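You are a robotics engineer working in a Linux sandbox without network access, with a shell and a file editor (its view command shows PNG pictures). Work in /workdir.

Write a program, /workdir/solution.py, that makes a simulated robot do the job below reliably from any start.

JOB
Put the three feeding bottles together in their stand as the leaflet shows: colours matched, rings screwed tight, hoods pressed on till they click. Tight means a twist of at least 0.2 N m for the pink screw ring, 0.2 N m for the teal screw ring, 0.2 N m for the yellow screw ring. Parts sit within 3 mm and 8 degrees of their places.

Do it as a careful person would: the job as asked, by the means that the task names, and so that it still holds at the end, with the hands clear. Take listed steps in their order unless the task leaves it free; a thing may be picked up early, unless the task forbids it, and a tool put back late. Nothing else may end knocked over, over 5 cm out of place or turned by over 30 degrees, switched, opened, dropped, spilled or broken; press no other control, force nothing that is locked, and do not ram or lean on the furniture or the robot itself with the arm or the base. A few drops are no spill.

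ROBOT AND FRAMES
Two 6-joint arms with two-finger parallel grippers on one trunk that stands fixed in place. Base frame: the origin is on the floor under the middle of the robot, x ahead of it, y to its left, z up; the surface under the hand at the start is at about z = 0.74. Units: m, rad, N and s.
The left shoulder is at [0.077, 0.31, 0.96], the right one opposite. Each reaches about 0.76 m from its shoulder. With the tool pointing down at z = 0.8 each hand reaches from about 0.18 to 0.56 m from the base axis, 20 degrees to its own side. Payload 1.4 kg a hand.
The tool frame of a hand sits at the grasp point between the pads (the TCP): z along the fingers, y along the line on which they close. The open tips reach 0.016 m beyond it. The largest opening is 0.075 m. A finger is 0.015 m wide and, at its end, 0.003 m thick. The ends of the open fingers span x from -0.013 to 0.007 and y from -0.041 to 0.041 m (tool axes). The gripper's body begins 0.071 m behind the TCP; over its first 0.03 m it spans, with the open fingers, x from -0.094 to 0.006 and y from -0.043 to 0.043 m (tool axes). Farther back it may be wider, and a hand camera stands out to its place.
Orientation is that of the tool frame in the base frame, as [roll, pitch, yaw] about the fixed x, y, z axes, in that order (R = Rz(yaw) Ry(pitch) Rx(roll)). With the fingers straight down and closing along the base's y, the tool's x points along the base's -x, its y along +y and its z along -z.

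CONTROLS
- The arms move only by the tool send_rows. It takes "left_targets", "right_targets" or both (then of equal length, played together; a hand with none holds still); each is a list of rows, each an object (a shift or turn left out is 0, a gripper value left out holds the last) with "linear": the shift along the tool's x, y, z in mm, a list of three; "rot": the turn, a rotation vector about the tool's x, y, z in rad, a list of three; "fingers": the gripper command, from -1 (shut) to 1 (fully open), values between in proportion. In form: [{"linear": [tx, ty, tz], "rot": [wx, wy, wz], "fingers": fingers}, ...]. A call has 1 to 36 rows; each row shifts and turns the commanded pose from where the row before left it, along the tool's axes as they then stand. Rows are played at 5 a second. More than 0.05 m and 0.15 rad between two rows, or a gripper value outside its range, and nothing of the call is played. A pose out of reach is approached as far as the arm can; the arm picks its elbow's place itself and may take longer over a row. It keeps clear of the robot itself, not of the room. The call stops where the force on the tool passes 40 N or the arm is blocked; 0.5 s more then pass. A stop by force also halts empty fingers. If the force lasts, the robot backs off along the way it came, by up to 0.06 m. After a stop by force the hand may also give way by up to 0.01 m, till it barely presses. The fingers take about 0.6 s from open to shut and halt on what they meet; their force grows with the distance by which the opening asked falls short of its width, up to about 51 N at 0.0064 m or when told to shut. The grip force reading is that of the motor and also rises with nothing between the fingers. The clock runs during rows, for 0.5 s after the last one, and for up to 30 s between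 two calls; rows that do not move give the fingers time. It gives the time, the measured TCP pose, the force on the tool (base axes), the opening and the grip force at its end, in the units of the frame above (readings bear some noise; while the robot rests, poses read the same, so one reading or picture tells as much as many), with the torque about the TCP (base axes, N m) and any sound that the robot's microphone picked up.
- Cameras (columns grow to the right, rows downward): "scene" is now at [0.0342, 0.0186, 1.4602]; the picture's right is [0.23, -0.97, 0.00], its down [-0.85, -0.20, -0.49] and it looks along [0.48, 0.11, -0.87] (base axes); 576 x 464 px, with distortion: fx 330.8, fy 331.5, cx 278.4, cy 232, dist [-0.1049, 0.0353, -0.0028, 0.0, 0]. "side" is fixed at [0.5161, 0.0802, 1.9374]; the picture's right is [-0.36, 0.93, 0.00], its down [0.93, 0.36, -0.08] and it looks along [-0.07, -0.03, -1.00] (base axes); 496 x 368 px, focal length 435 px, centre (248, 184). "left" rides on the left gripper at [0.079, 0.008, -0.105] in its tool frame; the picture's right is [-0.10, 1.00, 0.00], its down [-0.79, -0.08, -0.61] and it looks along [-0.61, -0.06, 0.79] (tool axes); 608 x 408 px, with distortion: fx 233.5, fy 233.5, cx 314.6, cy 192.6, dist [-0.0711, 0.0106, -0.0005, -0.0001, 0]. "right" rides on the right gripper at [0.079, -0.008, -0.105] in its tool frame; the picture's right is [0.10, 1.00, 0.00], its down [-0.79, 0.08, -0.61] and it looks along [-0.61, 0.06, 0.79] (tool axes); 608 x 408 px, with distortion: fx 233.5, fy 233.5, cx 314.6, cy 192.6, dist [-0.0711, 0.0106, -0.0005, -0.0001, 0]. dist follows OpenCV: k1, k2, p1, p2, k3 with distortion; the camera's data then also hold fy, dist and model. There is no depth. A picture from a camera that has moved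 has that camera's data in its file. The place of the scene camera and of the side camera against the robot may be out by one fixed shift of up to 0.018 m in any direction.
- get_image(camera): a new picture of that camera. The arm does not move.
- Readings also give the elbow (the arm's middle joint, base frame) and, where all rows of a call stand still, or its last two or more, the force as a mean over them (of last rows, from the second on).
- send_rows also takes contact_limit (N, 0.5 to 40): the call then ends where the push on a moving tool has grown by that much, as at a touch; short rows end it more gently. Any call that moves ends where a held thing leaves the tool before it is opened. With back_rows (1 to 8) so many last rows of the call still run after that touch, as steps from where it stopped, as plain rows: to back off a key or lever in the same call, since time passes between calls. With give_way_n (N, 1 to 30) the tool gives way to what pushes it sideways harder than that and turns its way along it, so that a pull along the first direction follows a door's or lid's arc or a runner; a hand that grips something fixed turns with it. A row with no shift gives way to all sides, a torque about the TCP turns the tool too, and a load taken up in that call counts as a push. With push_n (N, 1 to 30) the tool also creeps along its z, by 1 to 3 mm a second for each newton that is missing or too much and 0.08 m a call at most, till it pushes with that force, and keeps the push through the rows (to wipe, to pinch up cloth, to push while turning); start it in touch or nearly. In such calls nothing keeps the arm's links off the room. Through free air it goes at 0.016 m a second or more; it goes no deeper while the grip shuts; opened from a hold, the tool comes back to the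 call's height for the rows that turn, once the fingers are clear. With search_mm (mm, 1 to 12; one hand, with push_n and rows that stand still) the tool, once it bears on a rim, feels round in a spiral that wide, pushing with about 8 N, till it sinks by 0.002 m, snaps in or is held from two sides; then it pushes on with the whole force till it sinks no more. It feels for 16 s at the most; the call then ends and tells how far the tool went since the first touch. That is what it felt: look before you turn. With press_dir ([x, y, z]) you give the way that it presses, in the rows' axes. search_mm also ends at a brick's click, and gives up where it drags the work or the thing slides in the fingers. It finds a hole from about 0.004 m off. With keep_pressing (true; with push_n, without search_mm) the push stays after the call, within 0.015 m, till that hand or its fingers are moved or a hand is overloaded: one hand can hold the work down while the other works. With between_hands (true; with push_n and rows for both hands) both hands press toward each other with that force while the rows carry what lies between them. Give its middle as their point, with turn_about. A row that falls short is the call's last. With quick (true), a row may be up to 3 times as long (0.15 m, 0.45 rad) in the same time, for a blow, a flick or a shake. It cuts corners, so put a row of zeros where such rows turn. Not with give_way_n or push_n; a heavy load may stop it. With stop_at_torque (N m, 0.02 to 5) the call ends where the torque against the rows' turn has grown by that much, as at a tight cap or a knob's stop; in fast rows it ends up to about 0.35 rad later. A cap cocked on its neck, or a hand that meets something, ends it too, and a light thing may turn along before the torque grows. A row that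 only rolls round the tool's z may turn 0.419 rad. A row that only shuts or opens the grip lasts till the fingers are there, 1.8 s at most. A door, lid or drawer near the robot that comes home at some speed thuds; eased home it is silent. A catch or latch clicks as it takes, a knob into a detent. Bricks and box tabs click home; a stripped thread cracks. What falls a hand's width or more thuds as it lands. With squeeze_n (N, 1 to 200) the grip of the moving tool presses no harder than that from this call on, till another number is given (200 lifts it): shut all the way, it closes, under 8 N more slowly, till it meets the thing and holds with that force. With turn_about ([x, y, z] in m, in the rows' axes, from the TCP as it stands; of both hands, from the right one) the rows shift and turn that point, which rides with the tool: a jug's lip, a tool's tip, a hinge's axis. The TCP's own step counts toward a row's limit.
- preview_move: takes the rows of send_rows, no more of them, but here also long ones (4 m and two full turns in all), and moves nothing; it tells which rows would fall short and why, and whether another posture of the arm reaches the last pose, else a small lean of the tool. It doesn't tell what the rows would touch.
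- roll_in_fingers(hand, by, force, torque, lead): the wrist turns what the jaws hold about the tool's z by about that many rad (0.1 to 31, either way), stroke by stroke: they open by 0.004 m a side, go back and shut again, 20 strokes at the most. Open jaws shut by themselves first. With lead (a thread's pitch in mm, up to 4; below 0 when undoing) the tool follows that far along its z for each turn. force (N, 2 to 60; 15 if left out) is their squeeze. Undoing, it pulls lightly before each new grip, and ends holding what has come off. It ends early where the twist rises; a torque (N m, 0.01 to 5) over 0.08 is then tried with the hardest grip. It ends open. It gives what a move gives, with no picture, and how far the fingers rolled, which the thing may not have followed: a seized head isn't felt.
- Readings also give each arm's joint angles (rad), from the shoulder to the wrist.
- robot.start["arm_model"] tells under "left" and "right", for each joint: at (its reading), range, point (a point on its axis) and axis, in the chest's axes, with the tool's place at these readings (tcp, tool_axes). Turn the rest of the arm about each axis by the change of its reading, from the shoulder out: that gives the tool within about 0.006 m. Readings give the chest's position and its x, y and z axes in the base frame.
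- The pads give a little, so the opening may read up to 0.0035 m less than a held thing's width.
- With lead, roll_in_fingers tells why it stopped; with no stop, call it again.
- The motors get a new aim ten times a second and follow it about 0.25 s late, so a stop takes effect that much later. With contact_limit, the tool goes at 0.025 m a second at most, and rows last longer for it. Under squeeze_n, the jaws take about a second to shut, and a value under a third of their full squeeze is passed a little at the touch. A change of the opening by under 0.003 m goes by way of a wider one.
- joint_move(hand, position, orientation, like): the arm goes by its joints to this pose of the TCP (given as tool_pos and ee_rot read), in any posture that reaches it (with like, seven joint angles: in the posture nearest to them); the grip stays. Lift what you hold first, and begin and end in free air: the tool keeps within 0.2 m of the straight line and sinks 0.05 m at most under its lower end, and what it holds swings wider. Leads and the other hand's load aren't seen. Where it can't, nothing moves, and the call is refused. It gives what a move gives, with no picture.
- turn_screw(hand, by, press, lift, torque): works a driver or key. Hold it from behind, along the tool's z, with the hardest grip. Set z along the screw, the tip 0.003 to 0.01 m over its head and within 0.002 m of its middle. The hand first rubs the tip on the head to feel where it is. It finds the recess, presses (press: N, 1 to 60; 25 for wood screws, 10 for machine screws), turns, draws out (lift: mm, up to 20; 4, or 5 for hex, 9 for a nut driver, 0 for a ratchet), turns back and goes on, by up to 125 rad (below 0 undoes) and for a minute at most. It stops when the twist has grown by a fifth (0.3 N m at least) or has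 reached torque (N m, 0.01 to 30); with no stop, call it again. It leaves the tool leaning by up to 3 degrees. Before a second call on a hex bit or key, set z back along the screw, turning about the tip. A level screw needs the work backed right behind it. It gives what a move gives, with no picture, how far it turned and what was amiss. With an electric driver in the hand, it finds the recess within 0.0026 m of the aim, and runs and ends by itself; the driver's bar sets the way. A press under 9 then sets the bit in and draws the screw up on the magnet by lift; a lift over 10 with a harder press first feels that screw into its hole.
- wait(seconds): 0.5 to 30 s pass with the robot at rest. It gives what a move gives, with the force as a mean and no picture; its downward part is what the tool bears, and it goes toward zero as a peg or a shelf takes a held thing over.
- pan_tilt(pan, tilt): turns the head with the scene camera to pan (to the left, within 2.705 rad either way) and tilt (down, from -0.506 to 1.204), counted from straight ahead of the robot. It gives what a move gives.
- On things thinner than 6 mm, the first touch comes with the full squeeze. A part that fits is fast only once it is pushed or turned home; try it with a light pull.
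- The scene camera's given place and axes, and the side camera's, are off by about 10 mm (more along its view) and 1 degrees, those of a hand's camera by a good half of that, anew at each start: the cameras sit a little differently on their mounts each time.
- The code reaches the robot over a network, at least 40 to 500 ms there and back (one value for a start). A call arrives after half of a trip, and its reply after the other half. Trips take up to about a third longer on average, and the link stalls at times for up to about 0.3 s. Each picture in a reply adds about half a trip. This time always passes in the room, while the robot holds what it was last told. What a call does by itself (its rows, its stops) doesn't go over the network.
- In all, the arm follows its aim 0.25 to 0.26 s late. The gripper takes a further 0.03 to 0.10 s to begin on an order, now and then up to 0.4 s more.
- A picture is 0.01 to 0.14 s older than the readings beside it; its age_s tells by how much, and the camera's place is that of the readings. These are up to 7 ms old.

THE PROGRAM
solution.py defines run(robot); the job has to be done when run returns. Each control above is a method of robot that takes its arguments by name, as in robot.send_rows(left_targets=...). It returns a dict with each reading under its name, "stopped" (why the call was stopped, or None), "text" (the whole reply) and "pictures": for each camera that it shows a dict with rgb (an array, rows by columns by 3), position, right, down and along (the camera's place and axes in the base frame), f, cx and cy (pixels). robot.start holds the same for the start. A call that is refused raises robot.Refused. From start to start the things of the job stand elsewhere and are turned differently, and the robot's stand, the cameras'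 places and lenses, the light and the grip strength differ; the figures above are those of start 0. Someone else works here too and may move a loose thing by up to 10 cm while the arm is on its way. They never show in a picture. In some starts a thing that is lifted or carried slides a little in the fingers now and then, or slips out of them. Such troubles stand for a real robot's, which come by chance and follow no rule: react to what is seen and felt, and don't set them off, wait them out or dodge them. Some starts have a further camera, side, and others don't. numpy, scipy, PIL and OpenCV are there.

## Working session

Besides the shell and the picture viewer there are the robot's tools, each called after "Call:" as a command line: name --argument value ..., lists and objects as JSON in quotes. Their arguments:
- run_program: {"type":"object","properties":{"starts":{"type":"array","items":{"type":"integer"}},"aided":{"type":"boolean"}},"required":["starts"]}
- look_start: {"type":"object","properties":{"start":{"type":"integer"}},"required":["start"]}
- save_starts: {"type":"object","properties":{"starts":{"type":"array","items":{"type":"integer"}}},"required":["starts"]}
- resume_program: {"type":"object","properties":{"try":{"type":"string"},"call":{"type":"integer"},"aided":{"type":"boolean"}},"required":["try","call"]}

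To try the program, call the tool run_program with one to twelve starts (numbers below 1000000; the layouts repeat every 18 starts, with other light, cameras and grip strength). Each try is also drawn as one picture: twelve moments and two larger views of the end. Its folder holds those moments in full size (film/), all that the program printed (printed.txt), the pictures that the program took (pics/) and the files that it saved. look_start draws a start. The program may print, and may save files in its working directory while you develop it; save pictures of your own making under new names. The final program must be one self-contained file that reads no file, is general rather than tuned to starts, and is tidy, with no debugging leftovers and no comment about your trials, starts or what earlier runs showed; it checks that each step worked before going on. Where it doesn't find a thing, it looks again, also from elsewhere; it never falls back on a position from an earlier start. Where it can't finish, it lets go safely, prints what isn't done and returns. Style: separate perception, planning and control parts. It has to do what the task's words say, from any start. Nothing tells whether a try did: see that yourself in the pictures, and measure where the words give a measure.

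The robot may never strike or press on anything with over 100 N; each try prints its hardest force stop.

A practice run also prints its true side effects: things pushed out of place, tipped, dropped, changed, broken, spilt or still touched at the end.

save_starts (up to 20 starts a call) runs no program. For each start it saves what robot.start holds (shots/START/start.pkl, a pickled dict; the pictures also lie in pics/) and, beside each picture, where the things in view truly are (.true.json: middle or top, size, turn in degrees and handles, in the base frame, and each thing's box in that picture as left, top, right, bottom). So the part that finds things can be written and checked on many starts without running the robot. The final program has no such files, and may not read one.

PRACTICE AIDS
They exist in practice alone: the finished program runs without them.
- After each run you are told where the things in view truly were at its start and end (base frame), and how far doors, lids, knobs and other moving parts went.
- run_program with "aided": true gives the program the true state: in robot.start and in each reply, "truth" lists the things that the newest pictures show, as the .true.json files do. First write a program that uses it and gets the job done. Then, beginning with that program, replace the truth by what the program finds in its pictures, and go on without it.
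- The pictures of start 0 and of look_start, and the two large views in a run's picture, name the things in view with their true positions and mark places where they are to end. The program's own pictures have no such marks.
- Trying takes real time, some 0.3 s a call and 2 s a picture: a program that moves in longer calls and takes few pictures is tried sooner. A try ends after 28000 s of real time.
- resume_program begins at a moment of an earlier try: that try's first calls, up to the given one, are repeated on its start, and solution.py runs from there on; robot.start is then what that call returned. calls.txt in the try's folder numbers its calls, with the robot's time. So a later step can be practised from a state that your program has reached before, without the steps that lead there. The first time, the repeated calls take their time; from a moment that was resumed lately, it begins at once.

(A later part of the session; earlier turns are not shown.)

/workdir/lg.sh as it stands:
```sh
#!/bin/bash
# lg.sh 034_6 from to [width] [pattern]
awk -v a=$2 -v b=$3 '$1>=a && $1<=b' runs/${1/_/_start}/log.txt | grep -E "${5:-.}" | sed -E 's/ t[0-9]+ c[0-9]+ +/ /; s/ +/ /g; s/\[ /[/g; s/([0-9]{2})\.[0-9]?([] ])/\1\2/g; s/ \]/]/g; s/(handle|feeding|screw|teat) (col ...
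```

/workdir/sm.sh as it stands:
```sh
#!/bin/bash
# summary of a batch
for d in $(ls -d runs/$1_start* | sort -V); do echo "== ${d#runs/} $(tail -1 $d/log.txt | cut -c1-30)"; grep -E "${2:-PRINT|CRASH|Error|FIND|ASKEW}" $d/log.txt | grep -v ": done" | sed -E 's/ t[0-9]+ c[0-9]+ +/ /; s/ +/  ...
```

```bash
cd /workdir; ./sm.sh 049 "PRINT|CRASH|Error|FIND|ASKEW|MOVED|thud|force" 150 22; for d in runs/049_*; do echo -n "$(grep -c snap $d/log.txt) "; done; echo; grep -h "degrees down" runs/049_*/log.txt | sed -E 's/.*done, ([0-9]+).*/\1/' | tr '\n' ' '
```

```text
== 049_start114 750 t1491 c203 END
136 MOVED pink handle collar [388 260 830] t1 [386 260 825] t0 let_go open set_fingers
161 MOVED yellow handle collar [392 8 833] t1 [391 10 825] t0 let_go open set_fingers
185 MOVED teal handle collar [390 134 832] t1 [389 135 825] t0 let_go open set_fingers
214 MOVED vent straw [388 134 852] t2 [389 135 841] t0 let_go open set_fingers
240 MOVED vent straw [393 10 857] t1 [390 10 841] t0 let_go open set_fingers
268 MOVED vent straw [388 260 854] t4 [387 261 841] t0 let_go open set_fingers
367 MOVED teat [388 132 894] t1 [390 136 892] t1 put_on lower glide
372 MOVED teal handle collar [389 135 825] t0 [392 138 826] t3 put_on lower glide
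372 MOVED vent straw [389 135 841] t0 [393 140 842] t3 put_on lower glide
372 MOVED teat [390 136 892] t1 [395 142 893] t3 put_on lower glide
373 MOVED teal handle collar [392 138 826] t3 [389 134 825] t0 put_on lower glide
373 MOVED vent straw [393 140 842] t3 [390 135 841] t0 put_on lower glide
373 MOVED teat [395 142 893] t3 [390 136 892] t0 put_on lower glide
377 MOVED teal feeding bottle [389 135 808] t0 [391 138 810] t4 put_on lower glide
377 MOVED teal handle collar [389 134 825] t0 [391 139 827] t4 put_on lower glide
377 MOVED vent straw [390 135 841] t0 [393 142 842] t4 put_on lower glide
377 MOVED teat [390 136 892] t0 [395 146 893] t4 put_on lower glide
378 MOVED teal feeding bottle [391 138 810] t4 [389 134 808] t0 put_on lower glide
378 MOVED teal handle collar [391 139 827] t4 [389 134 825] t0 put_on lower glide
378 MOVED vent straw [393 142 842] t4 [390 135 841] t0 put_on lower glide
378 MOVED teat [395 146 893] t4 [390 136 892] t0 put_on lower glide
380 MOVED vent straw [390 135 841] t0 [392 138 842] t2 put_on lower glide
== 049_start115 994 t1945 c267 END
128 MOVED teal handle collar [589 135 835] t6 [591 133 825] t0 let_go open set_fingers
174 MOVED yellow handle collar [587 6 832] t1 [584 9 825] t0 let_go open set_fingers
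217 MOVED pink handle collar [597 258 829] t1 [596 258 825] t0 let_go open set_fingers
241 MOVED vent straw [597 258 854] t0 [596 258 841] t0 let_go open set_fingers
264 MOVED vent straw [583 8 855] t0 [586 8 841] t0 let_go open set_fingers
312 MOVED vent straw [592 132 855] t1 [591 132 841] t0 let_go open set_fingers
337 MOVED teat [601 257 899] t5 [595 259 892] t0 let_go open set_fingers
366 seat True 0.73 ASKEW [603.5 125.5 897.6] t12 white teat [599.6 128.2 891.6] y-25 t0 true [597 130 896] y62 t15
368 seat True 0.76 ASKEW [604.2 126.7 897.3] t11 white teat [599.8 128.2 891.4] y-25 t0 true [597 130 896] y62 t15
368 teal teat: the white teat is not in its seat check_seated
392 MOVED teat [589 9 896] t0 [586 8 892] t0 let_go open set_fingers
406 MOVED teat [598 129 896] t15 [593 135 892] t1 close_on grip set_fingers
418 MOVED teat [587 133 903] t12 [591 134 892] t0 let_go open set_fingers
478 MOVED teat [586 8 892] t0 [582 9 892] t1 grip_to_turn grip set_fingers
481 MOVED teat [582 9 892] t1 [586 9 892] t1 screw twist push
527 MOVED yellow feeding bottle [586 8 808] t0 [583 12 810] t6 screw twist push
527 MOVED yellow handle collar [584 9 825] t0 [581 14 827] t6 screw twist push
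527 MOVED vent straw [586 8 841] t0 [581 15 843] t6 screw twist push
527 MOVED teat [586 9 892] t1 [579 20 893] t6 screw twist push
529 MOVED yellow feeding bottle [583 12 810] t6 [586 8 808] t0 screw twist push
529 MOVED yellow handle collar [581 14 827] t6 [585 9 825] t0 screw twist push
529 MOVED vent straw [581 15 843] t6 [585 9 841] t0 screw twist push
== 049_start116 780 t1690 c256 END
153 MOVED yellow handle collar [556 13 836] t0 [555 13 825] t0 let_go open set_fingers
177 MOVED pink handle collar [551 262 837] t1 [551 262 825] t0 let_go open set_fingers
189 MOVED teal handle collar [789 441 767] t0 [799 463 760] t45 close_on settle glide
190 MOVED teal handle collar [799 463 760] t45 [794 451 755] t61 close_on settle glide
194 teal collar: the fingers did not close well on the teal collar pick close_on
204 teal collar: no way to take the teal collar pick
210 teal collar: no way to take the teal collar pick
217 teal collar: no way to take the teal collar pick
223 teal collar: no way to take the teal collar pick
229 teal collar: no way to take the teal collar pick
235 teal collar: no way to take the teal collar pick
241 teal collar: no way to take the teal collar pick
260 MOVED vent straw [405 245 758] t74 [409 248 753] t76 let_go open set_fingers
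285 MOVED vent straw [551 263 854] t0 [550 263 841] t0 let_go open set_fingers
335 MOVED vent straw [558 14 857] t0 [555 13 841] t0 let_go open set_fingers
390 MOVED vent straw [555 13 841] t0 [559 16 842] t3 put_on lower glide
390 MOVED yellow handle collar [555 13 825] t0 [558 15 826] t3 put_on lower glide
391 MOVED vent straw [559 16 842] t3 [555 13 841] t0 put_on lower glide
391 MOVED yellow handle collar [558 15 826] t3 [555 13 825] t0 put_on lower glide
406 yellow teat: the white teat did not go down into its seat put_on
524 MOVED vent straw [555 13 841] t0 [551 20 843] t6 screw twist push
524 MOVED teat [555 13 893] t1 [548 24 893] t6 screw twist push
== 049_start117 1076 t2310 c282 END
121 MOVED white bottle stand [555 125 754] t0 [559 124 754] t0 put_on lower glide
121 MOVED teal feeding bottle [558 125 808] t1 [563 124 808] t0 put_on lower glide
148 teal collar: the teal collar did not go down into its seat put_on
160 MOVED teal handle collar [564 123 835] t0 [563 124 825] t0 let_go open set_fingers
188 yellow collar: the yellow collar did not go down into its seat put_on
200 MOVED yellow handle collar [562 -5 838] t2 [560 0 825] t0 let_go open set_fingers
214 MOVED pink handle collar [679 586 767] t0 [674 584 766] t17 close_on settle glide
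215 MOVED pink handle collar [674 584 766] t17 [669 584 759] t49 close_on settle glide
216 MOVED pink handle collar [669 584 759] t49 [666 581 757] t56 close_on settle glide
220 MOVED pink handle collar [666 581 757] t56 [652 588 757] t56 close_on grip set_fingers
222 pink collar: the fingers did not close well on the pink collar pick close_on
298 MOVED vent straw [558 -2 853] t1 [555 -4 844] t8 let_go open set_fingers
303 seat True 0.41 ASKEW [562.2 -2.8 844.4] t7 blue straw [567.3 0.5 841. ] y126 t0 true [555 -4 844] y125 t8
343 MOVED vent straw [566 248 856] t0 [565 249 841] t0 let_go open set_fingers
387 MOVED vent straw [565 126 859] t2 [563 123 841] t0 let_go open set_fingers
412 MOVED teat [566 249 900] t0 [565 249 892] t0 let_go open set_fingers
415 FIND ['white teat']
442 MOVED teat [560 0 897] t1 [562 1 894] t8 let_go open set_fingers
493 MOVED pink feeding bottle [564 249 810] t1 [567 249 808] t1 put_on lower glide
493 MOVED teat [565 249 892] t0 [569 251 892] t1 put_on lower glide
494 MOVED teat [569 251 892] t1 [566 249 892] t0 put_on lower glide
497 MOVED pink handle collar [565 249 827] t1 [570 249 826] t4 put_on lower glide
== 049_start118 815 t1696 c240 END
72 seat True 0.68 ASKEW [363.9 213.9 808.6] t4 teal bottle [362.2 216.5 807.3] y-19 t0 true [371 214 808] y-102 t0
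135 yellow bottle: the yellow bottle did not go down into its seat put_on
169 MOVED teal handle collar [370 212 831] t0 [371 214 825] t0 let_go open set_fingers
194 MOVED yellow handle collar [488 173 829] t1 [488 173 825] t0 let_go open set_fingers
207 MOVED pink handle collar [526 630 769] t3 [524 626 769] t9 close_on settle glide
212 MOVED pink handle collar [524 626 769] t9 [523 631 769] t8 close_on grip set_fingers
251 MOVED vent straw [255 256 854] t1 [253 255 841] t0 let_go open set_fingers
279 MOVED vent straw [370 213 854] t2 [371 214 841] t0 let_go open set_fingers
297 MOVED vent straw [529 -130 760] t82 [525 -131 789] t81 pick back_off glide
308 MOVED vent straw [486 177 857] t2 [489 172 841] t0 let_go open set_fingers
339 MOVED teat [375 213 898] t8 [371 214 892] t0 let_go open set_fingers
431 MOVED teal screw ring [371 214 873] t0 [372 214 869] t0 screw twist push
455 MOVED teal feeding bottle [372 214 809] t1 [375 210 810] t6 screw twist push
455 MOVED teal handle collar [371 214 825] t0 [376 208 827] t6 screw twist push
455 MOVED vent straw [371 214 841] t0 [377 208 843] t6 screw twist push
455 MOVED teat [371 214 892] t0 [380 203 893] t6 screw twist push
455 MOVED teal screw ring [372 214 869] t0 [379 205 869] t6 screw twist push
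457 MOVED teal feeding bottle [375 210 810] t6 [371 214 808] t0 screw twist push
457 MOVED teal handle collar [376 208 827] t6 [371 213 825] t0 screw twist push
457 MOVED vent straw [377 208 843] t6 [370 214 841] t0 screw twist push
457 MOVED teat [380 203 893] t6 [371 214 892] t0 screw twist push
457 MOVED teal screw ring [379 205 869] t6 [371 214 868] t0 screw twist push
== 049_start119 833 t1834 c257 END
64 seat True 0.69 ASKEW [456.3 318.6 809.4] t7 yellow bottle [451.9 320.7 807.8] y33 t0 true [451 309 808] y74 t0
87 seat True 0.74 ASKEW [477.7 199.7 808.6] t4 teal bottle [474.8 197.9 807.7] y-26 t0 true [474 186 808] y-34 t0
178 MOVED yellow handle collar [449 308 830] t1 [451 309 825] t0 let_go open set_fingers
205 MOVED vent straw [496 63 854] t2 [497 63 841] t0 let_go open set_fingers
232 MOVED vent straw [451 309 853] t2 [451 309 841] t0 let_go open set_fingers
255 MOVED vent straw [345 115 756] t80 [346 117 753] t76 let_go open set_fingers
274 MOVED vent straw [475 186 854] t1 [474 186 841] t0 let_go open set_fingers
298 MOVED teat [443 308 899] t13 [441 307 897] t19 let_go open set_fingers
301 seat True 0.58 ASKEW [442.1 319.7 899.1] t9 white teat [448.9 319.3 892. ] y48 t0 true [441 307 897] y-55 t19
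303 seat True 0.51 ASKEW [440.6 318.3 896. ] t17 white teat [449.5 319.7 891.9] y48 t0 true [441 307 897] y-55 t19
303 yellow teat: the white teat is not in its seat check_seated
352 MOVED teal handle collar [473 187 828] t0 [475 187 825] t1 put_on lower glide
358 MOVED teat [473 185 896] t0 [474 186 892] t0 let_go open set_fingers
381 seat True 0.44 ASKEW [447. 320.8 892.9] t6 white teat [444.6 319.5 891.9] y56 t0 true [451 309 892] y-46 t0
426 MOVED teal screw ring [474 186 873] t0 [474 186 869] t0 screw twist push
447 MOVED teal feeding bottle [474 186 808] t0 [478 182 810] t6 screw twist push
447 MOVED teal handle collar [475 187 825] t1 [478 181 827] t6 screw twist push
447 MOVED vent straw [474 186 841] t0 [480 179 843] t6 screw twist push
447 MOVED teat [474 186 892] t0 [484 175 893] t6 screw twist push
447 MOVED teal screw ring [474 186 869] t0 [482 178 869] t6 screw twist push
449 MOVED teal feeding bottle [478 182 810] t6 [474 186 808] t0 screw twist push
449 MOVED teal handle collar [478 181 827] t6 [473 187 825] t0 screw twist push
== 049_start120 878 t1772 c235 END
135 MOVED yellow handle collar [460 50 831] t0 [460 50 825] t0 let_go open set_fingers
204 MOVED teal handle collar [460 174 829] t1 [459 175 825] t0 let_go open set_fingers
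229 MOVED vent straw [461 300 856] t1 [458 299 841] t0 let_go open set_fingers
258 MOVED vent straw [460 173 852] t0 [460 175 841] t0 let_go open set_fingers
289 MOVED vent straw [461 50 861] t3 [459 51 841] t0 let_go open set_fingers
320 MOVED teat [463 179 899] t8 [463 179 896] t13 let_go open set_fingers
323 seat True 0.47 ASKEW [473. 187.1 896.4] t12 white teat [469.8 183.3 891.6] y59 t0 true [463 179 896] y96 t13
326 seat True 0.80 ASKEW [471.9 186.3 896.6] t12 white teat [470.2 183.8 892.2] y59 t0 true [463 179 896] y96 t13
326 teal teat: the white teat is not in its seat check_seated
345 MOVED teat [458 50 898] t1 [458 50 892] t0 let_go open set_fingers
359 MOVED teat [546 61 760] t0 [546 57 761] t1 close_on grip set_fingers
382 MOVED teat [463 179 896] t13 [459 174 892] t0 close_on grip set_fingers
394 seat True 0.79 ASKEW [463.9 184.1 896.4] t11 white teat [468.7 182.2 892. ] y0 t0 true [454 176 897] y32 t15
396 seat True 0.73 ASKEW [466. 184.4 894.5] t10 white teat [468.6 182.4 892.2] y0 t0 true [454 176 897] y32 t15
396 teal teat: the white teat is not in its seat check_seated
417 MOVED teal screw ring [330 86 750] t0 [343 147 750] t0 look_at go travel
418 MOVED teal screw ring [343 147 750] t0 [344 151 750] t0 inspect look picture
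449 MOVED teat [460 175 894] t1 [457 175 892] t0 grip_to_turn grip set_fingers
461 MOVED teal screw ring [459 175 873] t0 [459 176 869] t0 screw twist push
481 MOVED vent straw [460 175 841] t0 [458 167 843] t6 screw twist push
481 MOVED teal feeding bottle [460 175 808] t1 [459 170 810] t6 screw twist push
481 MOVED teal handle collar [459 175 825] t0 [459 168 827] t6 screw twist push
== 049_start121 933 t2094 c361 END
111 MOVED white bottle stand [505 125 754] t0 [512 122 754] t0 put_on lower glide
111 MOVED pink feeding bottle [511 250 808] t1 [516 247 808] t0 put_on lower glide
111 MOVED yellow feeding bottle [510 0 808] t0 [516 -4 808] t0 put_on lower glide
133 teal collar: the teal collar did not go down into its seat put_on
143 MOVED teal handle collar [517 122 835] t1 [515 122 825] t0 let_go open set_fingers
168 MOVED yellow handle collar [516 -5 834] t0 [516 -3 825] t0 let_go open set_fingers
193 MOVED pink handle collar [517 247 833] t0 [516 247 825] t0 let_go open set_fingers
233 MOVED vent straw [517 -4 856] t0 [516 -3 841] t0 let_go open set_fingers
257 MOVED vent straw [358 12 755] t79 [356 10 753] t76 let_go open set_fingers
284 MOVED vent straw [516 122 852] t2 [516 122 841] t0 let_go open set_fingers
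311 MOVED vent straw [367 238 758] t79 [369 236 753] t76 let_go open set_fingers
337 MOVED vent straw [515 247 855] t2 [516 247 841] t0 let_go open set_fingers
364 MOVED vent straw [516 247 841] t0 [520 246 842] t2 put_on lower glide
365 MOVED vent straw [520 246 842] t2 [515 246 841] t0 let_go open set_fingers
365 MOVED teat [513 246 898] t16 [516 246 892] t0 let_go open set_fingers
465 MOVED teal screw ring [516 122 874] t0 [516 122 870] t0 screw twist push
507 MOVED teal feeding bottle [514 123 808] t1 [513 117 810] t6 screw twist push
507 MOVED teal handle collar [515 122 825] t0 [512 116 827] t6 screw twist push
507 MOVED teat [515 122 892] t0 [508 110 893] t6 screw twist push
507 MOVED vent straw [516 122 841] t0 [511 115 843] t6 screw twist push
507 MOVED teal screw ring [516 122 870] t0 [510 112 869] t6 screw twist push
509 MOVED teal feeding bottle [513 117 810] t6 [515 121 811] t1 screw twist push
== 049_start122 844 t1829 c227 END
68 seat True 0.62 ASKEW [456.7 124. 808.9] t5 teal bottle [453.9 125.6 807.7] y-30 t0 true [460 125 808] y-120 t0
94 seat True 0.55 ASKEW [456.3 -0.7 809.4] t6 yellow bottle [453.8 0.6 807.6] y-67 t0 true [459 1 808] y33 t0
143 MOVED teal handle collar [461 126 832] t0 [460 125 825] t0 let_go open set_fingers
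167 MOVED yellow handle collar [459 0 830] t0 [458 1 825] t0 let_go open set_fingers
188 MOVED pink handle collar [460 251 832] t0 [458 250 825] t0 let_go open set_fingers
212 MOVED vent straw [459 125 856] t0 [459 125 841] t0 let_go open set_fingers
235 MOVED vent straw [459 1 856] t1 [459 1 841] t0 let_go open set_fingers
260 MOVED vent straw [460 250 856] t2 [458 250 841] t0 let_go open set_fingers
263 FIND ['white teat', 'white teat']
298 seat True 0.71 ASKEW [454.5 251.2 887.8] t1 white teat [453.8 251.4 891.9] y44 t0 true [457 250 892] y-45 t0
334 MOVED teat [459 123 898] t4 [459 124 892] t0 let_go open set_fingers
362 MOVED yellow feeding bottle [459 1 808] t0 [462 2 809] t4 put_on lower glide
362 MOVED yellow handle collar [458 1 825] t0 [462 3 826] t4 put_on lower glide
362 MOVED vent straw [459 1 841] t0 [464 4 842] t4 put_on lower glide
363 MOVED yellow feeding bottle [462 2 809] t4 [459 0 808] t0 put_on lower glide
363 MOVED yellow handle collar [462 3 826] t4 [459 1 825] t0 put_on lower glide
363 MOVED vent straw [464 4 842] t4 [458 0 841] t0 put_on lower glide
375 MOVED vent straw [458 0 841] t0 [462 2 841] t1 put_on lower glide
379 yellow teat: the white teat did not go down into its seat put_on
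388 MOVED teat [461 2 894] t7 [460 1 892] t0 let_go open set_fingers
427 MOVED teal screw ring [460 124 875] t0 [460 126 871] t0 screw twist push
456 MOVED vent straw [459 125 841] t0 [455 118 843] t6 screw twist push
== 049_start123 789 t1685 c241 END
108 seat True 0.63 ASKEW [462.5 56.2 808.2] t6 yellow bottle [458.8 58.5 807.4] y-29 t0 true [459 50 808] y-124 t0
129 MOVED teal handle collar [460 176 832] t0 [459 175 825] t0 let_go open set_fingers
153 MOVED yellow handle collar [460 51 834] t0 [460 50 825] t0 let_go open set_fingers
206 MOVED vent straw [460 176 855] t1 [460 176 841] t0 let_go open set_fingers
232 MOVED vent straw [459 49 851] t3 [460 50 841] t0 let_go open set_fingers
275 MOVED vent straw [459 299 854] t1 [459 301 841] t0 let_go open set_fingers
322 MOVED teat [241 -266 760] t0 [240 -270 760] t1 close_on grip set_fingers
352 MOVED teat [748 -87 760] t0 [751 -89 760] t0 close_on grip set_fingers
362 MOVED teat [310 290 765] t14 [308 292 760] t0 let_go open set_fingers
379 pink teat: the left arm fell short aim go travel follow send
407 MOVED teal screw ring [459 175 878] t1 [459 175 873] t0 let_go open set_fingers
427 MOVED teat [461 175 893] t1 [457 176 892] t0 grip_to_turn grip set_fingers
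429 MOVED teal screw ring [459 175 873] t0 [460 176 869] t1 screw twist push
440 MOVED teat [457 176 892] t0 [460 174 892] t0 grip_to_turn grip set_fingers
452 MOVED vent straw [460 176 841] t0 [455 167 843] t6 screw twist push
452 MOVED teal feeding bottle [460 175 808] t1 [456 171 810] t6 screw twist push
452 MOVED teal handle collar [459 175 825] t0 [456 168 827] t6 screw twist push
452 MOVED teat [460 174 892] t0 [452 163 893] t6 screw twist push
452 MOVED teal screw ring [460 176 869] t1 [453 165 869] t6 screw twist push
454 MOVED vent straw [455 167 843] t6 [459 173 842] t1 screw twist push
454 MOVED teal feeding bottle [456 171 810] t6 [459 174 809] t1 screw twist push
454 MOVED teal handle collar [456 168 827] t6 [459 173 826] t1 screw twist push
== 049_start124 966 t1947 c287 END
141 MOVED pink handle collar [535 195 828] t1 [536 193 825] t0 let_go open set_fingers
166 MOVED teal handle collar [527 67 832] t1 [526 68 825] t0 let_go open set_fingers
178 MOVED yellow handle collar [528 462 775] t0 [530 462 778] t0 close_on grip set_fingers
193 yellow collar: the yellow collar did not go down into its seat put_on
203 MOVED yellow handle collar [515 -60 833] t0 [514 -57 825] t0 let_go open set_fingers
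231 MOVED vent straw [513 -57 852] t2 [513 -57 841] t0 let_go open set_fingers
247 MOVED vent straw [634 26 753] t76 [637 29 754] t76 close_on grip set_fingers
280 MOVED vent straw [537 192 856] t4 [535 193 841] t0 let_go open set_fingers
296 MOVED pink teat hood [571 -273 770] t0 [568 -271 770] t0 close_on settle glide
298 MOVED vent straw [710 -403 753] t76 [710 -398 753] t76 close_on grip set_fingers
327 MOVED vent straw [527 67 855] t5 [525 68 841] t0 let_go open set_fingers
447 MOVED teat [524 68 892] t1 [528 66 892] t1 put_on lower glide
448 MOVED teat [528 66 892] t1 [525 68 892] t0 put_on lower glide
498 MOVED teal screw ring [523 68 873] t0 [525 67 869] t0 screw twist push
537 MOVED teal feeding bottle [525 67 808] t1 [522 63 810] t6 screw twist push
537 MOVED teal handle collar [526 68 825] t0 [520 62 827] t6 screw twist push
537 MOVED vent straw [525 68 841] t0 [520 60 843] t6 screw twist push
537 MOVED teat [525 68 892] t0 [516 56 893] t6 screw twist push
537 MOVED teal screw ring [525 67 869] t0 [518 58 869] t6 screw twist push
539 MOVED teal feeding bottle [522 63 810] t6 [525 68 809] t0 screw twist push
539 MOVED teal handle collar [520 62 827] t6 [524 68 826] t0 screw twist push
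539 MOVED vent straw [520 60 843] t6 [525 68 842] t0 screw twist push
== 049_start125 853 t2093 c276 END
144 MOVED teal handle collar [499 150 830] t0 [498 151 825] t0 let_go open set_fingers
168 MOVED yellow handle collar [496 25 834] t1 [495 25 825] t0 let_go open set_fingers
199 MOVED pink handle collar [355 287 756] t60 [352 285 755] t61 close_on settle glide
213 MOVED pink handle collar [502 274 830] t0 [501 275 825] t0 let_go open set_fingers
238 MOVED vent straw [496 26 854] t0 [496 25 841] t0 let_go open set_fingers
262 MOVED vent straw [358 285 755] t76 [358 290 753] t76 let_go open set_fingers
286 MOVED vent straw [502 275 855] t1 [501 276 841] t0 let_go open set_fingers
314 MOVED vent straw [493 150 852] t8 [498 150 841] t0 let_go open set_fingers
336 MOVED teat [504 275 898] t6 [500 276 892] t0 let_go open set_fingers
447 MOVED teal screw ring [499 150 873] t0 [498 150 869] t0 screw twist push
456 MOVED teat [497 149 895] t1 [496 153 892] t1 grip_to_turn grip set_fingers
470 MOVED teat [496 153 892] t1 [490 139 893] t6 screw twist push
470 MOVED teal feeding bottle [500 149 808] t1 [496 146 810] t6 screw twist push
470 MOVED teal handle collar [498 151 825] t0 [494 144 827] t6 screw twist push
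470 MOVED vent straw [498 150 841] t0 [493 143 843] t6 screw twist push
470 MOVED teal screw ring [498 150 869] t0 [492 141 869] t6 screw twist push
472 MOVED teat [490 139 893] t6 [496 150 893] t1 screw twist push
472 MOVED teal feeding bottle [496 146 810] t6 [497 150 809] t1 screw twist push
472 MOVED teal handle collar [494 144 827] t6 [497 150 826] t1 screw twist push
472 MOVED vent straw [493 143 843] t6 [497 150 842] t1 screw twist push
472 MOVED teal screw ring [492 141 869] t6 [497 150 869] t1 screw twist push
483 MOVED teat [496 150 893] t1 [491 138 894] t6 screw twist push
3 3 2 3 3 3 3 3 3 3 3 3 
539 538 540 537 536 540 536 539 539 534 540 537 541 534 541 542 537 539 536 539 535 535 541 536 540 540 536 535 539 534 535 542 539 536 535 
```

```bash
cd /workdir; ./sm.sh 049 "PRINT|CRASH|Error|thud|force" 130 12 | grep -v "All three"; ./lg.sh 049_116 180 204 220
```

```text
== 049_start114 750 t1491 c203 END
== 049_start115 994 t1945 c267 END
368 teal teat: the white teat is not in its seat check_seated
== 049_start116 780 t1690 c256 END
194 teal collar: the fingers did not close well on the teal collar pick close_on
204 teal collar: no way to take the teal collar pick
210 teal collar: no way to take the teal collar pick
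217 teal collar: no way to take the teal collar pick
223 teal collar: no way to take the teal collar pick
229 teal collar: no way to take the teal collar pick
235 teal collar: no way to take the teal collar pick
241 teal collar: no way to take the teal collar pick
406 yellow teat: the white teat did not go down into its seat put_on
780 Not done: collar of the teal bottle, straw of the teal bottle, teat of the teal bottle, ring of the teal bottle, hood of the t
== 049_start117 1076 t2310 c282 END
148 teal collar: the teal collar did not go down into its seat put_on
188 yellow collar: the yellow collar did not go down into its seat put_on
222 pink collar: the fingers did not close well on the pink collar pick close_on
1011 yellow hood: the right hand is held off its aim set_down settle
1016 yellow hood: the right hand is held off its aim set_down settle
1021 yellow hood: the right hand is held off its aim set_down settle
1026 yellow hood: the right hand is held off its aim set_down settle
1028 yellow hood: the yellow hood slid in the fingers set_down hover go travel follow send _check_load
1030 yellow hood: the yellow hood slipped out of the fingers set_down hover go travel follow send _check_load
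== 049_start118 815 t1696 c240 END
135 yellow bottle: the yellow bottle did not go down into its seat put_on
784 pink hood: the pink hood is not in its seat check_seated
== 049_start119 833 t1834 c257 END
303 yellow teat: the white teat is not in its seat check_seated
728 yellow hood: the left hand is held off its aim pick close_on settle
== 049_start120 878 t1772 c235 END
326 teal teat: the white teat is not in its seat check_seated
396 teal teat: the white teat is not in its seat check_seated
644 pink ring: the pink ring did not go down into its seat put_on
791 ! {'stopped in row 9 (right hand)': 'the force on the tool passed its limit at 40 N (the readings are from after the stop); th
791 teal hood: stopped in row 9 (right hand): the force on the tool passed its limit at 40 N (the readings are from after the stop
847 teal hood: the teal hood is not in its seat check_seated
== 049_start121 933 t2094 c361 END
133 teal collar: the teal collar did not go down into its seat put_on
736 pink ring: the pink ring did not go down into its seat put_on
== 049_start122 844 t1829 c227 END
379 yellow teat: the white teat did not go down into its seat put_on
== 049_start123 789 t1685 c241 END
379 pink teat: the left arm fell short aim go travel follow send
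== 049_start124 966 t1947 c287 END
193 yellow collar: the yellow collar did not go down into its seat put_on
744 pink ring: the left hand is held off its aim put_on lower settle
== 049_start125 853 t2093 c276 END
180 look left 16 d [-0.3 0.2 -0.4] bad
180 seat True 0.89 collar [551 265 825] y-88 t0 true [551 262 825] y92 t0
180 PRINT The collar of the pink bottle: done
180 TASK collar [790 444 767] y156 t1 true [789 441 767] y157 t0 -> teal MB 324
182 look left 1 d [0.3 0.1 0.8] bad
185 look left 1 d [0. -0.1 0.] bad
185 pick left collar [789 445 767] y156 t1 true [789 441 767] y157 t0 site 10 cost 42 tilt 55 incl 11 [12 79 -52 9. 2. 13]
188 settle 3 [1.9 0.2 1.3] F [-2.7 -1.5 1.] 
189 MOVED collar [789 441 767] t0 [799 463 760] t45 close_on settle glide
190 MOVED collar [799 463 760] t45 [794 451 755] t61 close_on settle glide
191 settle 3 [0.4 -0.2 0.4] F [-4.1 -1.2 0.3] 
192 grip 0.0 [0.6 0.1 -0.8]
194 PRINT The collar of the teal bottle: the fingers did not close well on the teal collar pick close_on
194 TASK collar [789 445 767] y156 t1 true [794 451 755] y157 t61 -> teal MB 324
196 look left 0 d [0. 0. 0.] bad teal_collar(1.0 0.19 0.4 3)
198 look left 0 d [0. 0. 0.] bad teal_collar(1.0 0.05 0.2 8)
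198 found collar [802 455 755] y156 t61 true [794 451 755] y157 t61
200 look left 1 d [0.6 0.1 1.2] bad
202 look left 1 d [0.3 -0. 0.7] bad
204 look left 1 d [-0.1 0. -0.3] bad
204 PRINT The collar of the teal bottle: no way to take the teal collar pick
204 TASK collar [797 456 755] y155 t61 true [794 451 755] y157 t61 -> teal MB 324
```

```bash
cd /workdir; cat src/c_plan.py | sed -n 1,330p
```

```text
# ======================================================================================
# Planning: collisions
# ======================================================================================

def lattice(xs, ys, zs, step):
    return np.array(list(product(*(np.linspace(a, b, 1 + int(np.ceil((b - a) / step))) for a, b in (xs, ys, zs)))))


def finger_section(z):
    """Back, front and thickness of a finger at a depth along the tool's z, all in millimetres."""
    depths, *columns = np.array(FINGER[::-1]).T
    return [np.interp(z, depths, column) for column in columns]


def hand_cloud():
    """Points on the shut gripper, and the way each one goes as it opens."""
    finger = np.concatenate([lattice((back, front), (0, thickness), (z, z), 16)
                             for z in (16, 12, 6, 0, -7, -15, -24, -31, -38, -46, -54)
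                             for back, front, thickness in [finger_section(z)]])
    body = np.concatenate([lattice((-94, 6), (-46, 46), (-70, -70), 20), lattice((20, 60), (-10, 10), (-104, -104), 20),
                           lattice((-9, 15), (-16, 16), (-18, 8), 16) + CAMERA_AT,
                           revolve([(33, z) for z in (-90, -112, -135)], np.arange(8) * np.pi / 4) - 44 * X])
    sides = np.repeat([0.5, -0.5, 0], [len(finger), len(finger), len(body)])
    return np.r_[finger, finger * (1, -1, 1), body] * MM, sides[:, None] * Y


HAND_CLOUD, HAND_OPENING = hand_cloud()
WRIST_CLOUD = lattice((-35, 110), (-42, 42), (-38, 100), 45) * MM
FOREARM_CLOUD = lattice((60, 210), (-38, 38), (20, 20), 38) * MM
ROOMY = 26 * MM
# one arm waits in this posture while the other works
PARKED = {"left": np.array([0.5, -0.6, 0.1, 0.9, 0, 0]), "right": np.array([0, -0.6, 0.1, 0.9, 0, 0])}


class Terrain:
    """A height map of all that stands still, widened step by step to give rough distances."""

    CELL = 2 * MM
    CORNER = np.array([-0.05, -0.75])
    SIZE = np.array([600, 925])
    WIDENINGS = (1, 1, 2, 3, 5)
    DISTANCES = np.float32([-1, 1 * MM, 3 * MM, 6 * MM, 11 * MM, 19 * MM])
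    TRUNK = block((-50, 165), (-500, 500), (0, 850)).points * MM

    def __init__(self, world, leave_out=(), towers=None):
        """With towers, the bottles are taken to stand in their wells already, up to that height."""
        table, half = world.table
        solids = [carry(table, block((-1, 1), (side * half[1], side * 1.5), (0, 2)).points) for side in (-1, 1)]
        for thing in world.things:
            if thing.known and thing not in leave_out and not isinstance(thing.parent, Tool):
                solids += np.split(carry(thing.pose, thing.shape.points), thing.shape.starts[1:-1])
        if towers:
            solids += [world.well(colour)[:3, 3] * (1, 1, 0) + solid([(0.03, towers)]).points for colour in COLOURS]
        levels = [np.full(self.SIZE, TABLE, np.float32)]
        for points in sorted(solids + [self.TRUNK], key=lambda points: points[:, 2].max()):
            cells = ((points[:, :2] - self.CORNER) / self.CELL * 16).astype(np.int32)[:, ::-1]
            cv2.fillConvexPoly(levels[0], cv2.convexHull(cells), max(points[:, 2].max(), TABLE), shift=4)
        for cells in self.WIDENINGS:
            disc = np.hypot(*np.ogrid[-cells:cells + 1, -cells:cells + 1]) < cells + 0.3
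            levels.append(cv2.dilate(levels[-1], disc.view(np.uint8)))
        self.levels = np.stack(levels, -1)

    def heights(self, points):
        cells = np.clip((points[..., :2] - self.CORNER) / self.CELL + 0.5, 0, self.SIZE - 1).astype(np.int32)
        return self.levels[cells[..., 0], cells[..., 1]]

    def clearance(self, points, upward=1.0):
        """The least distance of each cloud of points from the terrain; headroom counts upward times."""
        headroom = (points[..., 2:].astype(np.float32) - self.heights(points)).min(-2)
        return np.minimum(np.maximum(upward * headroom, self.DISTANCES).min(-1), ROOMY)


# ======================================================================================
# Planning: ways to hold each part
# ======================================================================================

@dataclass(frozen=True)
class Site:
    """A place on a part at which the fingers may close, in millimetres and degrees."""
    at: tuple
    width: float
    opening: float
    tip: float
    cost: float = 0.0
    seat_tilt: float = -1.0
    turn: float = 0.0
    roll: float = 0.0
    floored: bool = False
    firmness: float = 1.0

    @property
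    def contact(self):
        """The site as seen from the tool."""
        return np.array([-2, 0, 16 - self.tip]) * MM

    @property
    def frame(self):
        return shift(np.array(self.at) * MM) @ spin(Z, self.turn * DEG) @ spin(X, self.roll * DEG)

    def makeshift(self, gap):
        """The same site, good for nothing but setting the part down to take it anew."""
        return replace(self, width=gap / MM, seat_tilt=-1)

    def squared(self, kind, pose):
        """A part's pose from the tool once the pads have centred it and turned it square to themselves."""
        site = max(pose @ symmetries(kind) @ self.frame, key=lambda site: site[1, 1] - 20 * norm(site[:3, 3] - self.contact))
        squaring = about(site[:3, 3], small_move(np.r_[0, 0, 0, np.cross(site[:3, 1], Y)]))
        return shift(-site[1, 3] * Y) @ squaring @ pose

    def grasp(self, tilt):
        """The tool's pose on the part. Its tips pass the site by tip; if floored, they go no lower when tilted."""
        corners = np.array([(x, 0, z) for z, *xs, _ in FINGER[:3] for x in xs]) * MM - self.contact
        lift = self.floored * max((corners @ (np.sin(tilt), 0, np.cos(tilt))).max() - self.tip * MM, 0)
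        ahead = self.floored * 2.5 * MM * np.sin(tilt)
        return self.frame @ shift((ahead, 0, lift)) @ spin(Y, -tilt) @ DOWN @ shift(-self.contact)

    def fouls(self, points):
        """Whether points of the part, given from the tool, meet the gripper anywhere but at the pads."""
        x, y, z = points.T / MM
        back, front, thickness = finger_section(z)
        beside = (abs(y) > self.width / 2 + 2) & (abs(y) < self.opening / 2 + thickness + 2)
        return (((beside | (z < -48)) & (z < 17.5) & (x > back - 1.5) & (x < front + 1.5)).any()
                or norm(points / MM - CAMERA_AT).min() < 22)

    def room(self, points):
        """How far points of the part, given from the tool, stay from the open fingers."""
        x, y, z = points.T / MM
        back, front, thickness = finger_section(z)
        inside = self.opening / 2 - abs(y)
        return np.max([back - x, x - front, inside, -inside - thickness, z - 16], 0).min()


SITES = {
    "bottle": [Site((0, 0, 26), 55, 75, tip=16, seat_tilt=100),
               Site((0, 0, 52), 42.6, 66, tip=8, cost=2, seat_tilt=100, floored=True)],
    "collar": [*(Site((0, 0, 23.5), 56, 75, tip=8, cost=abs(turn) / 30, seat_tilt=60, turn=turn)
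                 for turn in range(-30, 31, 15)),
               *(Site((0, 0, 23.5), 56, 66, tip=5, cost=2.5, seat_tilt=60, turn=turn) for turn in (-57, -46, 46, 57)),
               *(Site((48, 0, 17), 8, 30, tip=8, cost=4, seat_tilt=75, turn=turn) for turn in (0, 180)),
               *(Site((49.8, 0, -7.7), 9, 22, tip=6, cost=4, seat_tilt=90, turn=90 * side, roll=16 * side) for side in (-1, 1)),
               *(Site((radius * np.cos(angle * DEG), radius * np.sin(angle * DEG), 23.5), width, 26, tip=6, cost=3,
                      turn=angle + side, roll=roll) for angle in (45, 68, 90, 112, 135) for side in (-90, 90)
                 for roll, radius, width in ((-90, 25, 7), (0, 24, 9), (90, 25, 7)))],
    "straw": [Site((0, 0, 30), 41.4, 62, tip=10, seat_tilt=100),
              Site((0, 0, 30), 41.4, 52, tip=7, cost=2, seat_tilt=100),
              Site((0, 0, 37), 26.5, 42, tip=4, cost=14, seat_tilt=60, floored=True, firmness=0.55),
              *(Site((0, 0, height), 6.8, 26, tip=6, cost=cost) for height, cost in ((6, 3), (-5, 4))),
              *(Site((0, 10, 30), 21, 38, tip=5, cost=15, turn=90 + roll, roll=roll, firmness=0.55) for roll in (-90, 90)),
              Site((0, 0, 30), 41.4, 50, tip=4, cost=7, seat_tilt=100),
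              *(Site((0, -1.7 * side, 32.3), 32, opening, tip=7, cost=cost, roll=45 * side)
                for side in (-1, 1) for opening, cost in ((52, 4), (44, 6)))],
    "teat": [Site((0, 0, -8.5), 35.6, 58, tip=7.5, seat_tilt=66, floored=True),
             Site((0, 0, 12.5), 12.4, 36, tip=6, cost=3, floored=True)],
    "ring": [Site((0, 0, -0.5), 56.6, 75, tip=6, seat_tilt=48, floored=True),
             Site((0, 0, -0.5), 56.6, 66, tip=6, cost=2, seat_tilt=48, floored=True)],
    "hood": [Site((0, 0, -8), 54, 75, tip=10, seat_tilt=42, floored=True),
             Site((0, 0, 6), 52.6, 75, tip=10, cost=2, floored=True, firmness=0.35)],
}
SQUEEZE = {"bottle": 40, "collar": 40, "straw": 15, "teat": 12, "ring": 30, "hood": 30}


def symmetries(kind):
    """The turns that leave a part looking the same."""
    return spin(Z, np.linspace(0, 2 * np.pi, 2 if kind == "collar" else 48, endpoint=False))


def end_on(kind, eyes, degrees):
    """How nearly eyes, given in a part's frame, look along a straw, whose head then hides the way it points."""
    return (kind == "straw") * ramp(np.arccos(abs(eyes[:, 2]) / norm(eyes)) / DEG, degrees, 22)


Holds = namedtuple("Holds", "sites poses costs seatable body")


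@lru_cache(None)
def holds(kind):
    """All holds on a kind of part; poses[hold, turn] runs over the part's symmetries."""
    mix = np.random.default_rng(0)
    body = np.concatenate([mix.dirichlet(np.full(len(piece.points), 1 / len(piece.points)), 400) @ piece.points
                           for piece in SHAPES[kind].pieces])
    found = [(site, site.grasp(tilt * DEG), site.cost + (tilt / 60) ** 2, abs(tilt) <= site.seat_tilt)
             for site in SITES[kind] for tilt in range(-132, 133, 12 if site.roll or site.cost > 2.5 and kind == "collar" else 6)]
    sites, poses, costs, seatable = zip(*[hold for hold in found if not hold[0].fouls(carry(inv(hold[1]), body))])
    costs = costs + 4 * end_on(kind, carry(np.array(poses), CAMERA_AT[None] * MM)[:, 0], 37)
    return Holds(sites, symmetries(kind) @ np.array(poses)[:, None], costs, np.array(seatable), body)


@lru_cache(None)
def skewed(kind, x, z):
    """The moves that turn each hold out of square about the tool's x and z, and what that costs."""
    options = holds(kind)
    moves = about(np.array([[site.contact] for site in options.sites]), spin(X, x) @ spin(Z, z))
    if x == z == 0:
        return moves, options.costs
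    body = options.body[:: 1 + len(options.body) // 1300]
    rooms = [site.room(carry(inv(pose), body)) for site, pose in zip(options.sites, options.poses[:, 0] @ moves[:, 0])]
    return moves, options.costs + 20 * np.hypot(x, z) + 15 * ramp(np.array(rooms), 3, -1)


# ======================================================================================
# Planning: grasps, relays, views and paths
# ======================================================================================

class Trouble(Exception):
    """A step did not work out; the job looks again and tries anew."""


def backed_off(tools, distance):
    """Tool pose(s) raised in the plane of the pads."""
    way = Z - tools[..., 2, 1, None] * tools[..., :3, 1]
    return shift(distance * way / norm(way)[..., None]) @ tools


def posture_cost(joints):
    """Grows as joint readings near their ends, a straight elbow or a locked wrist; infinite past them."""
    spare = np.minimum(joints - JOINT_LOW, JOINT_HIGH - joints).min(-1)
    bend, side = joints[..., 2] - STRAIGHT_ELBOW, abs(joints[..., 4])
    cost = (2 * ramp(spare, 0.3, 0.05) ** 2 + 10 * ramp(bend, 0.65, 0.15) ** 3 + 3 * ramp(side, 0.3, 1.4) ** 2
            + 0.15 * joints[..., 5] ** 2 + 3 * ramp(joints[..., 1], -0.3, -0.9))
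    return np.where((spare > 0.04) & (side < 1.4) & (abs(joints[..., 0]) < 1.45), cost, np.inf)


def densify(joints, step):
    way = np.r_[0, np.cumsum(abs(np.diff(joints, axis=0)).max(1))]
    return resample(joints, way, np.linspace(0, way[-1], 2 + int(way[-1] / step)))


def press_limit(joints, wrench=PRESS):
    """How hard an arm can press before its command leads it so far that it counts as blocked."""
    tools = link_frames(joints)[:, -1, :3, 3]
    led = link_frames(joints + yielding(joints, tools, 15 * wrench))[:, -1, :3, 3]
    return 15 * GREATEST_LEAD / norm(led - tools)


def wedging(centre, side, share=1.0):
    """The motion that leans a bottle to a side, on the edge of its bottom, until it wedges in its well."""
    edge = centre * (1, 1, 0) + (TABLE + 6 * MM) * Z + 26.4 * MM * side
    return about(edge, spin(np.cross(Z, side), share * 6.5 * DEG))


def holding(side, press, moment=0.0):
    """The force that presses a leant bottle onto the edge of its bottom, and the moment that wedges it."""
    return np.r_[press * (0.1 * side - Z), moment * np.cross(Z, side)]


GREATEST_LEAD = 0.085
STROKE_OPENING = 0.07
Stroke = namedtuple("Stroke", "merit hand start angle press side")


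class Planner:
    def __init__(self, world):
        self.world = world
        self.random = np.random.default_rng(1)

    def clearance(self, terrain, hand, joints, gap, upward=1.0, load=None):
        """How far the arm, with its load, stays from everything else at each of several postures."""
        frames = self.world.tools[hand].frames(joints)
        gripper = carry(frames[:, 6], HAND_CLOUD + np.reshape(gap, (-1, 1, 1)) * HAND_OPENING)
        clouds = [gripper, carry(frames[:, 3], WRIST_CLOUD), carry(frames[:, 2], FOREARM_CLOUD)]
        if load is not None:
            clouds.append(carry(frames[:, 6] @ load.local, load.shape.points[:: 1 + len(load.shape.points) // 120]))
        other = HANDS[hand == "left"]
        own, others = frames[:, 2:, None, :3, 3], self.world.tools[other].frames(PARKED[other])[:, :3, 3]
        from_self = np.minimum(norm(own - others).min((1, 2)) - 0.15, frames[:, 3:, 0, 3].min(1) - 0.11)
        return np.minimum(terrain.clearance(np.concatenate(clouds, 1), upward), from_self)

    def costs(self, terrain, hand, tools, gaps, lift=0.03):
        """What it costs to bring the open fingers to each tool pose and to lift them away again."""
        tool, layout = self.world.tools[hand], tools.shape[:-2]
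        tools, gaps = tools.reshape(-1, 4, 4), np.broadcast_to(gaps, layout).ravel()
        out = np.where((abs(tools[:, 2, 1]) < 0.75) & (tools[:, 2, 2] < 0.2), 6 * tools[:, 2, 1] ** 2, np.inf)
        for weight, distance in ((1.0, 0.0), (0.3, lift)):
            chosen = np.flatnonzero(np.isfinite(out))
            joints = tool.solve(backed_off(tools[chosen], distance))
            out[chosen] += weight * posture_cost(joints - tool.offset)
            joints, chosen = joints[np.isfinite(out[chosen])], chosen[np.isfinite(out[chosen])]
            for first in range(0, len(chosen), 500):
                batch = slice(first, first + 500)
                room = self.clearance(terrain, hand, joints[batch], gaps[chosen[batch]], upward=4.0)
                out[chosen[batch]] += np.where(room > 2 * MM, weight * 1.5 * (ROOMY / np.maximum(room, MM) - 1), np.inf)
        return out.reshape(layout)

    def relay_poses(self, terrain, part, tilts):
        """Poses in which a part could be set down on free table, between the arms or close by, to be taken up anew."""
        def free(points, level):
            return (terrain.heights(points)[..., level] < TABLE + MM) & (self.world.inside_table(points) > 0.015)

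        spots = lattice((0.24, 0.68), (-0.46, 0.75), (TABLE, TABLE), 0.012)
        spots = spots[free(spots, 5)]
        around = revolve([(radius, 0) for radius in (0.04, 0.055, 0.07, 0.09)], np.arange(24) * np.pi / 12)
        room = free(spots[:, None] + around, 2).mean(1)
        central, close = np.maximum(*(norm(spots - base) for base in ARM_BASE.values())), norm(spots - part.position)
        poses = []
        for tilt in tilts:
            yaws = np.arange(0, 360 if tilt else 360 / len(symmetries(part.kind)), 45)
            for rest in spin(Z, yaws * DEG) @ spin(X, tilt * DEG):
                points = carry(rest, part.shape.points)
                merit = np.where(free(spots[:, None] + points[:: len(points) // 60], 4).all(1), room, -np.inf)
                for distance in [central] * 3 + [close] if len(yaws) > 1 else [central] * 6 + [close] * 4:
                    if np.isfinite(merit.max()):
                        spot = spots[np.argmax(merit - distance)]
                        poses.append(shift(spot - points[:, 2].min() * Z) @ rest)
                        merit[norm(spots - spot) < 0.09] = -np.inf
        return np.reshape(poses, (-1, 4, 4))

    def nearest_rest(self, hand, part, gap):
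        """The pose nearest to its usual rest in which a held part can touch down on free table."""
        terrain = Terrain(self.world)
        poses = combine(self.relay_poses(terrain, part, range(0, 181, 15)), symmetries(part.kind)[::1 + 2 * (part.kind != "collar")])
        costs = self.costs(terrain, hand, poses @ inv(part.local), gap)
        if not np.isfinite(costs).any():
            raise Trouble(f"no place to put the {part}")
        return poses[np.argmin(costs + 20 * abs(tilt_of(poses) - usual_rests(part.kind)[-1][0] * DEG))]

    def open_view(self, hand, load):
        """Where a hand's camera shows neither its own gripper nor its load."""
        camera, gripper = self.world.cameras[hand], self.world.grippers[hand]
        hidden = (~camera.picture.valid).astype(np.uint8)
        for thing in filter(None, (gripper, load)):
            for patch in sketch(camera.picture, thing.shape, None, inv(camera.local) @ thing.local):
                cv2.fillConvexPoly(hidden, patch.pixels.astype(np.int32), 1)
        hidden[[0, -1]] = hidden[:, [0, -1]] = 1
        return ~grow(hidden.view(bool), 10)

    def view(self, hand, points, gap, load=None, near=None, subject=(), distance=0.17, used=()):
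        """Joints at which a hand's camera sees points from a distance: near a tool pose, away from the eyes used."""
        tool, camera, uniform = self.world.tools[hand], self.world.cameras[hand], self.random.uniform
        centre, count = points.mean(0), 1500
        heading = np.arctan2(*(centre - ARM_BASE[hand])[1::-1])
```

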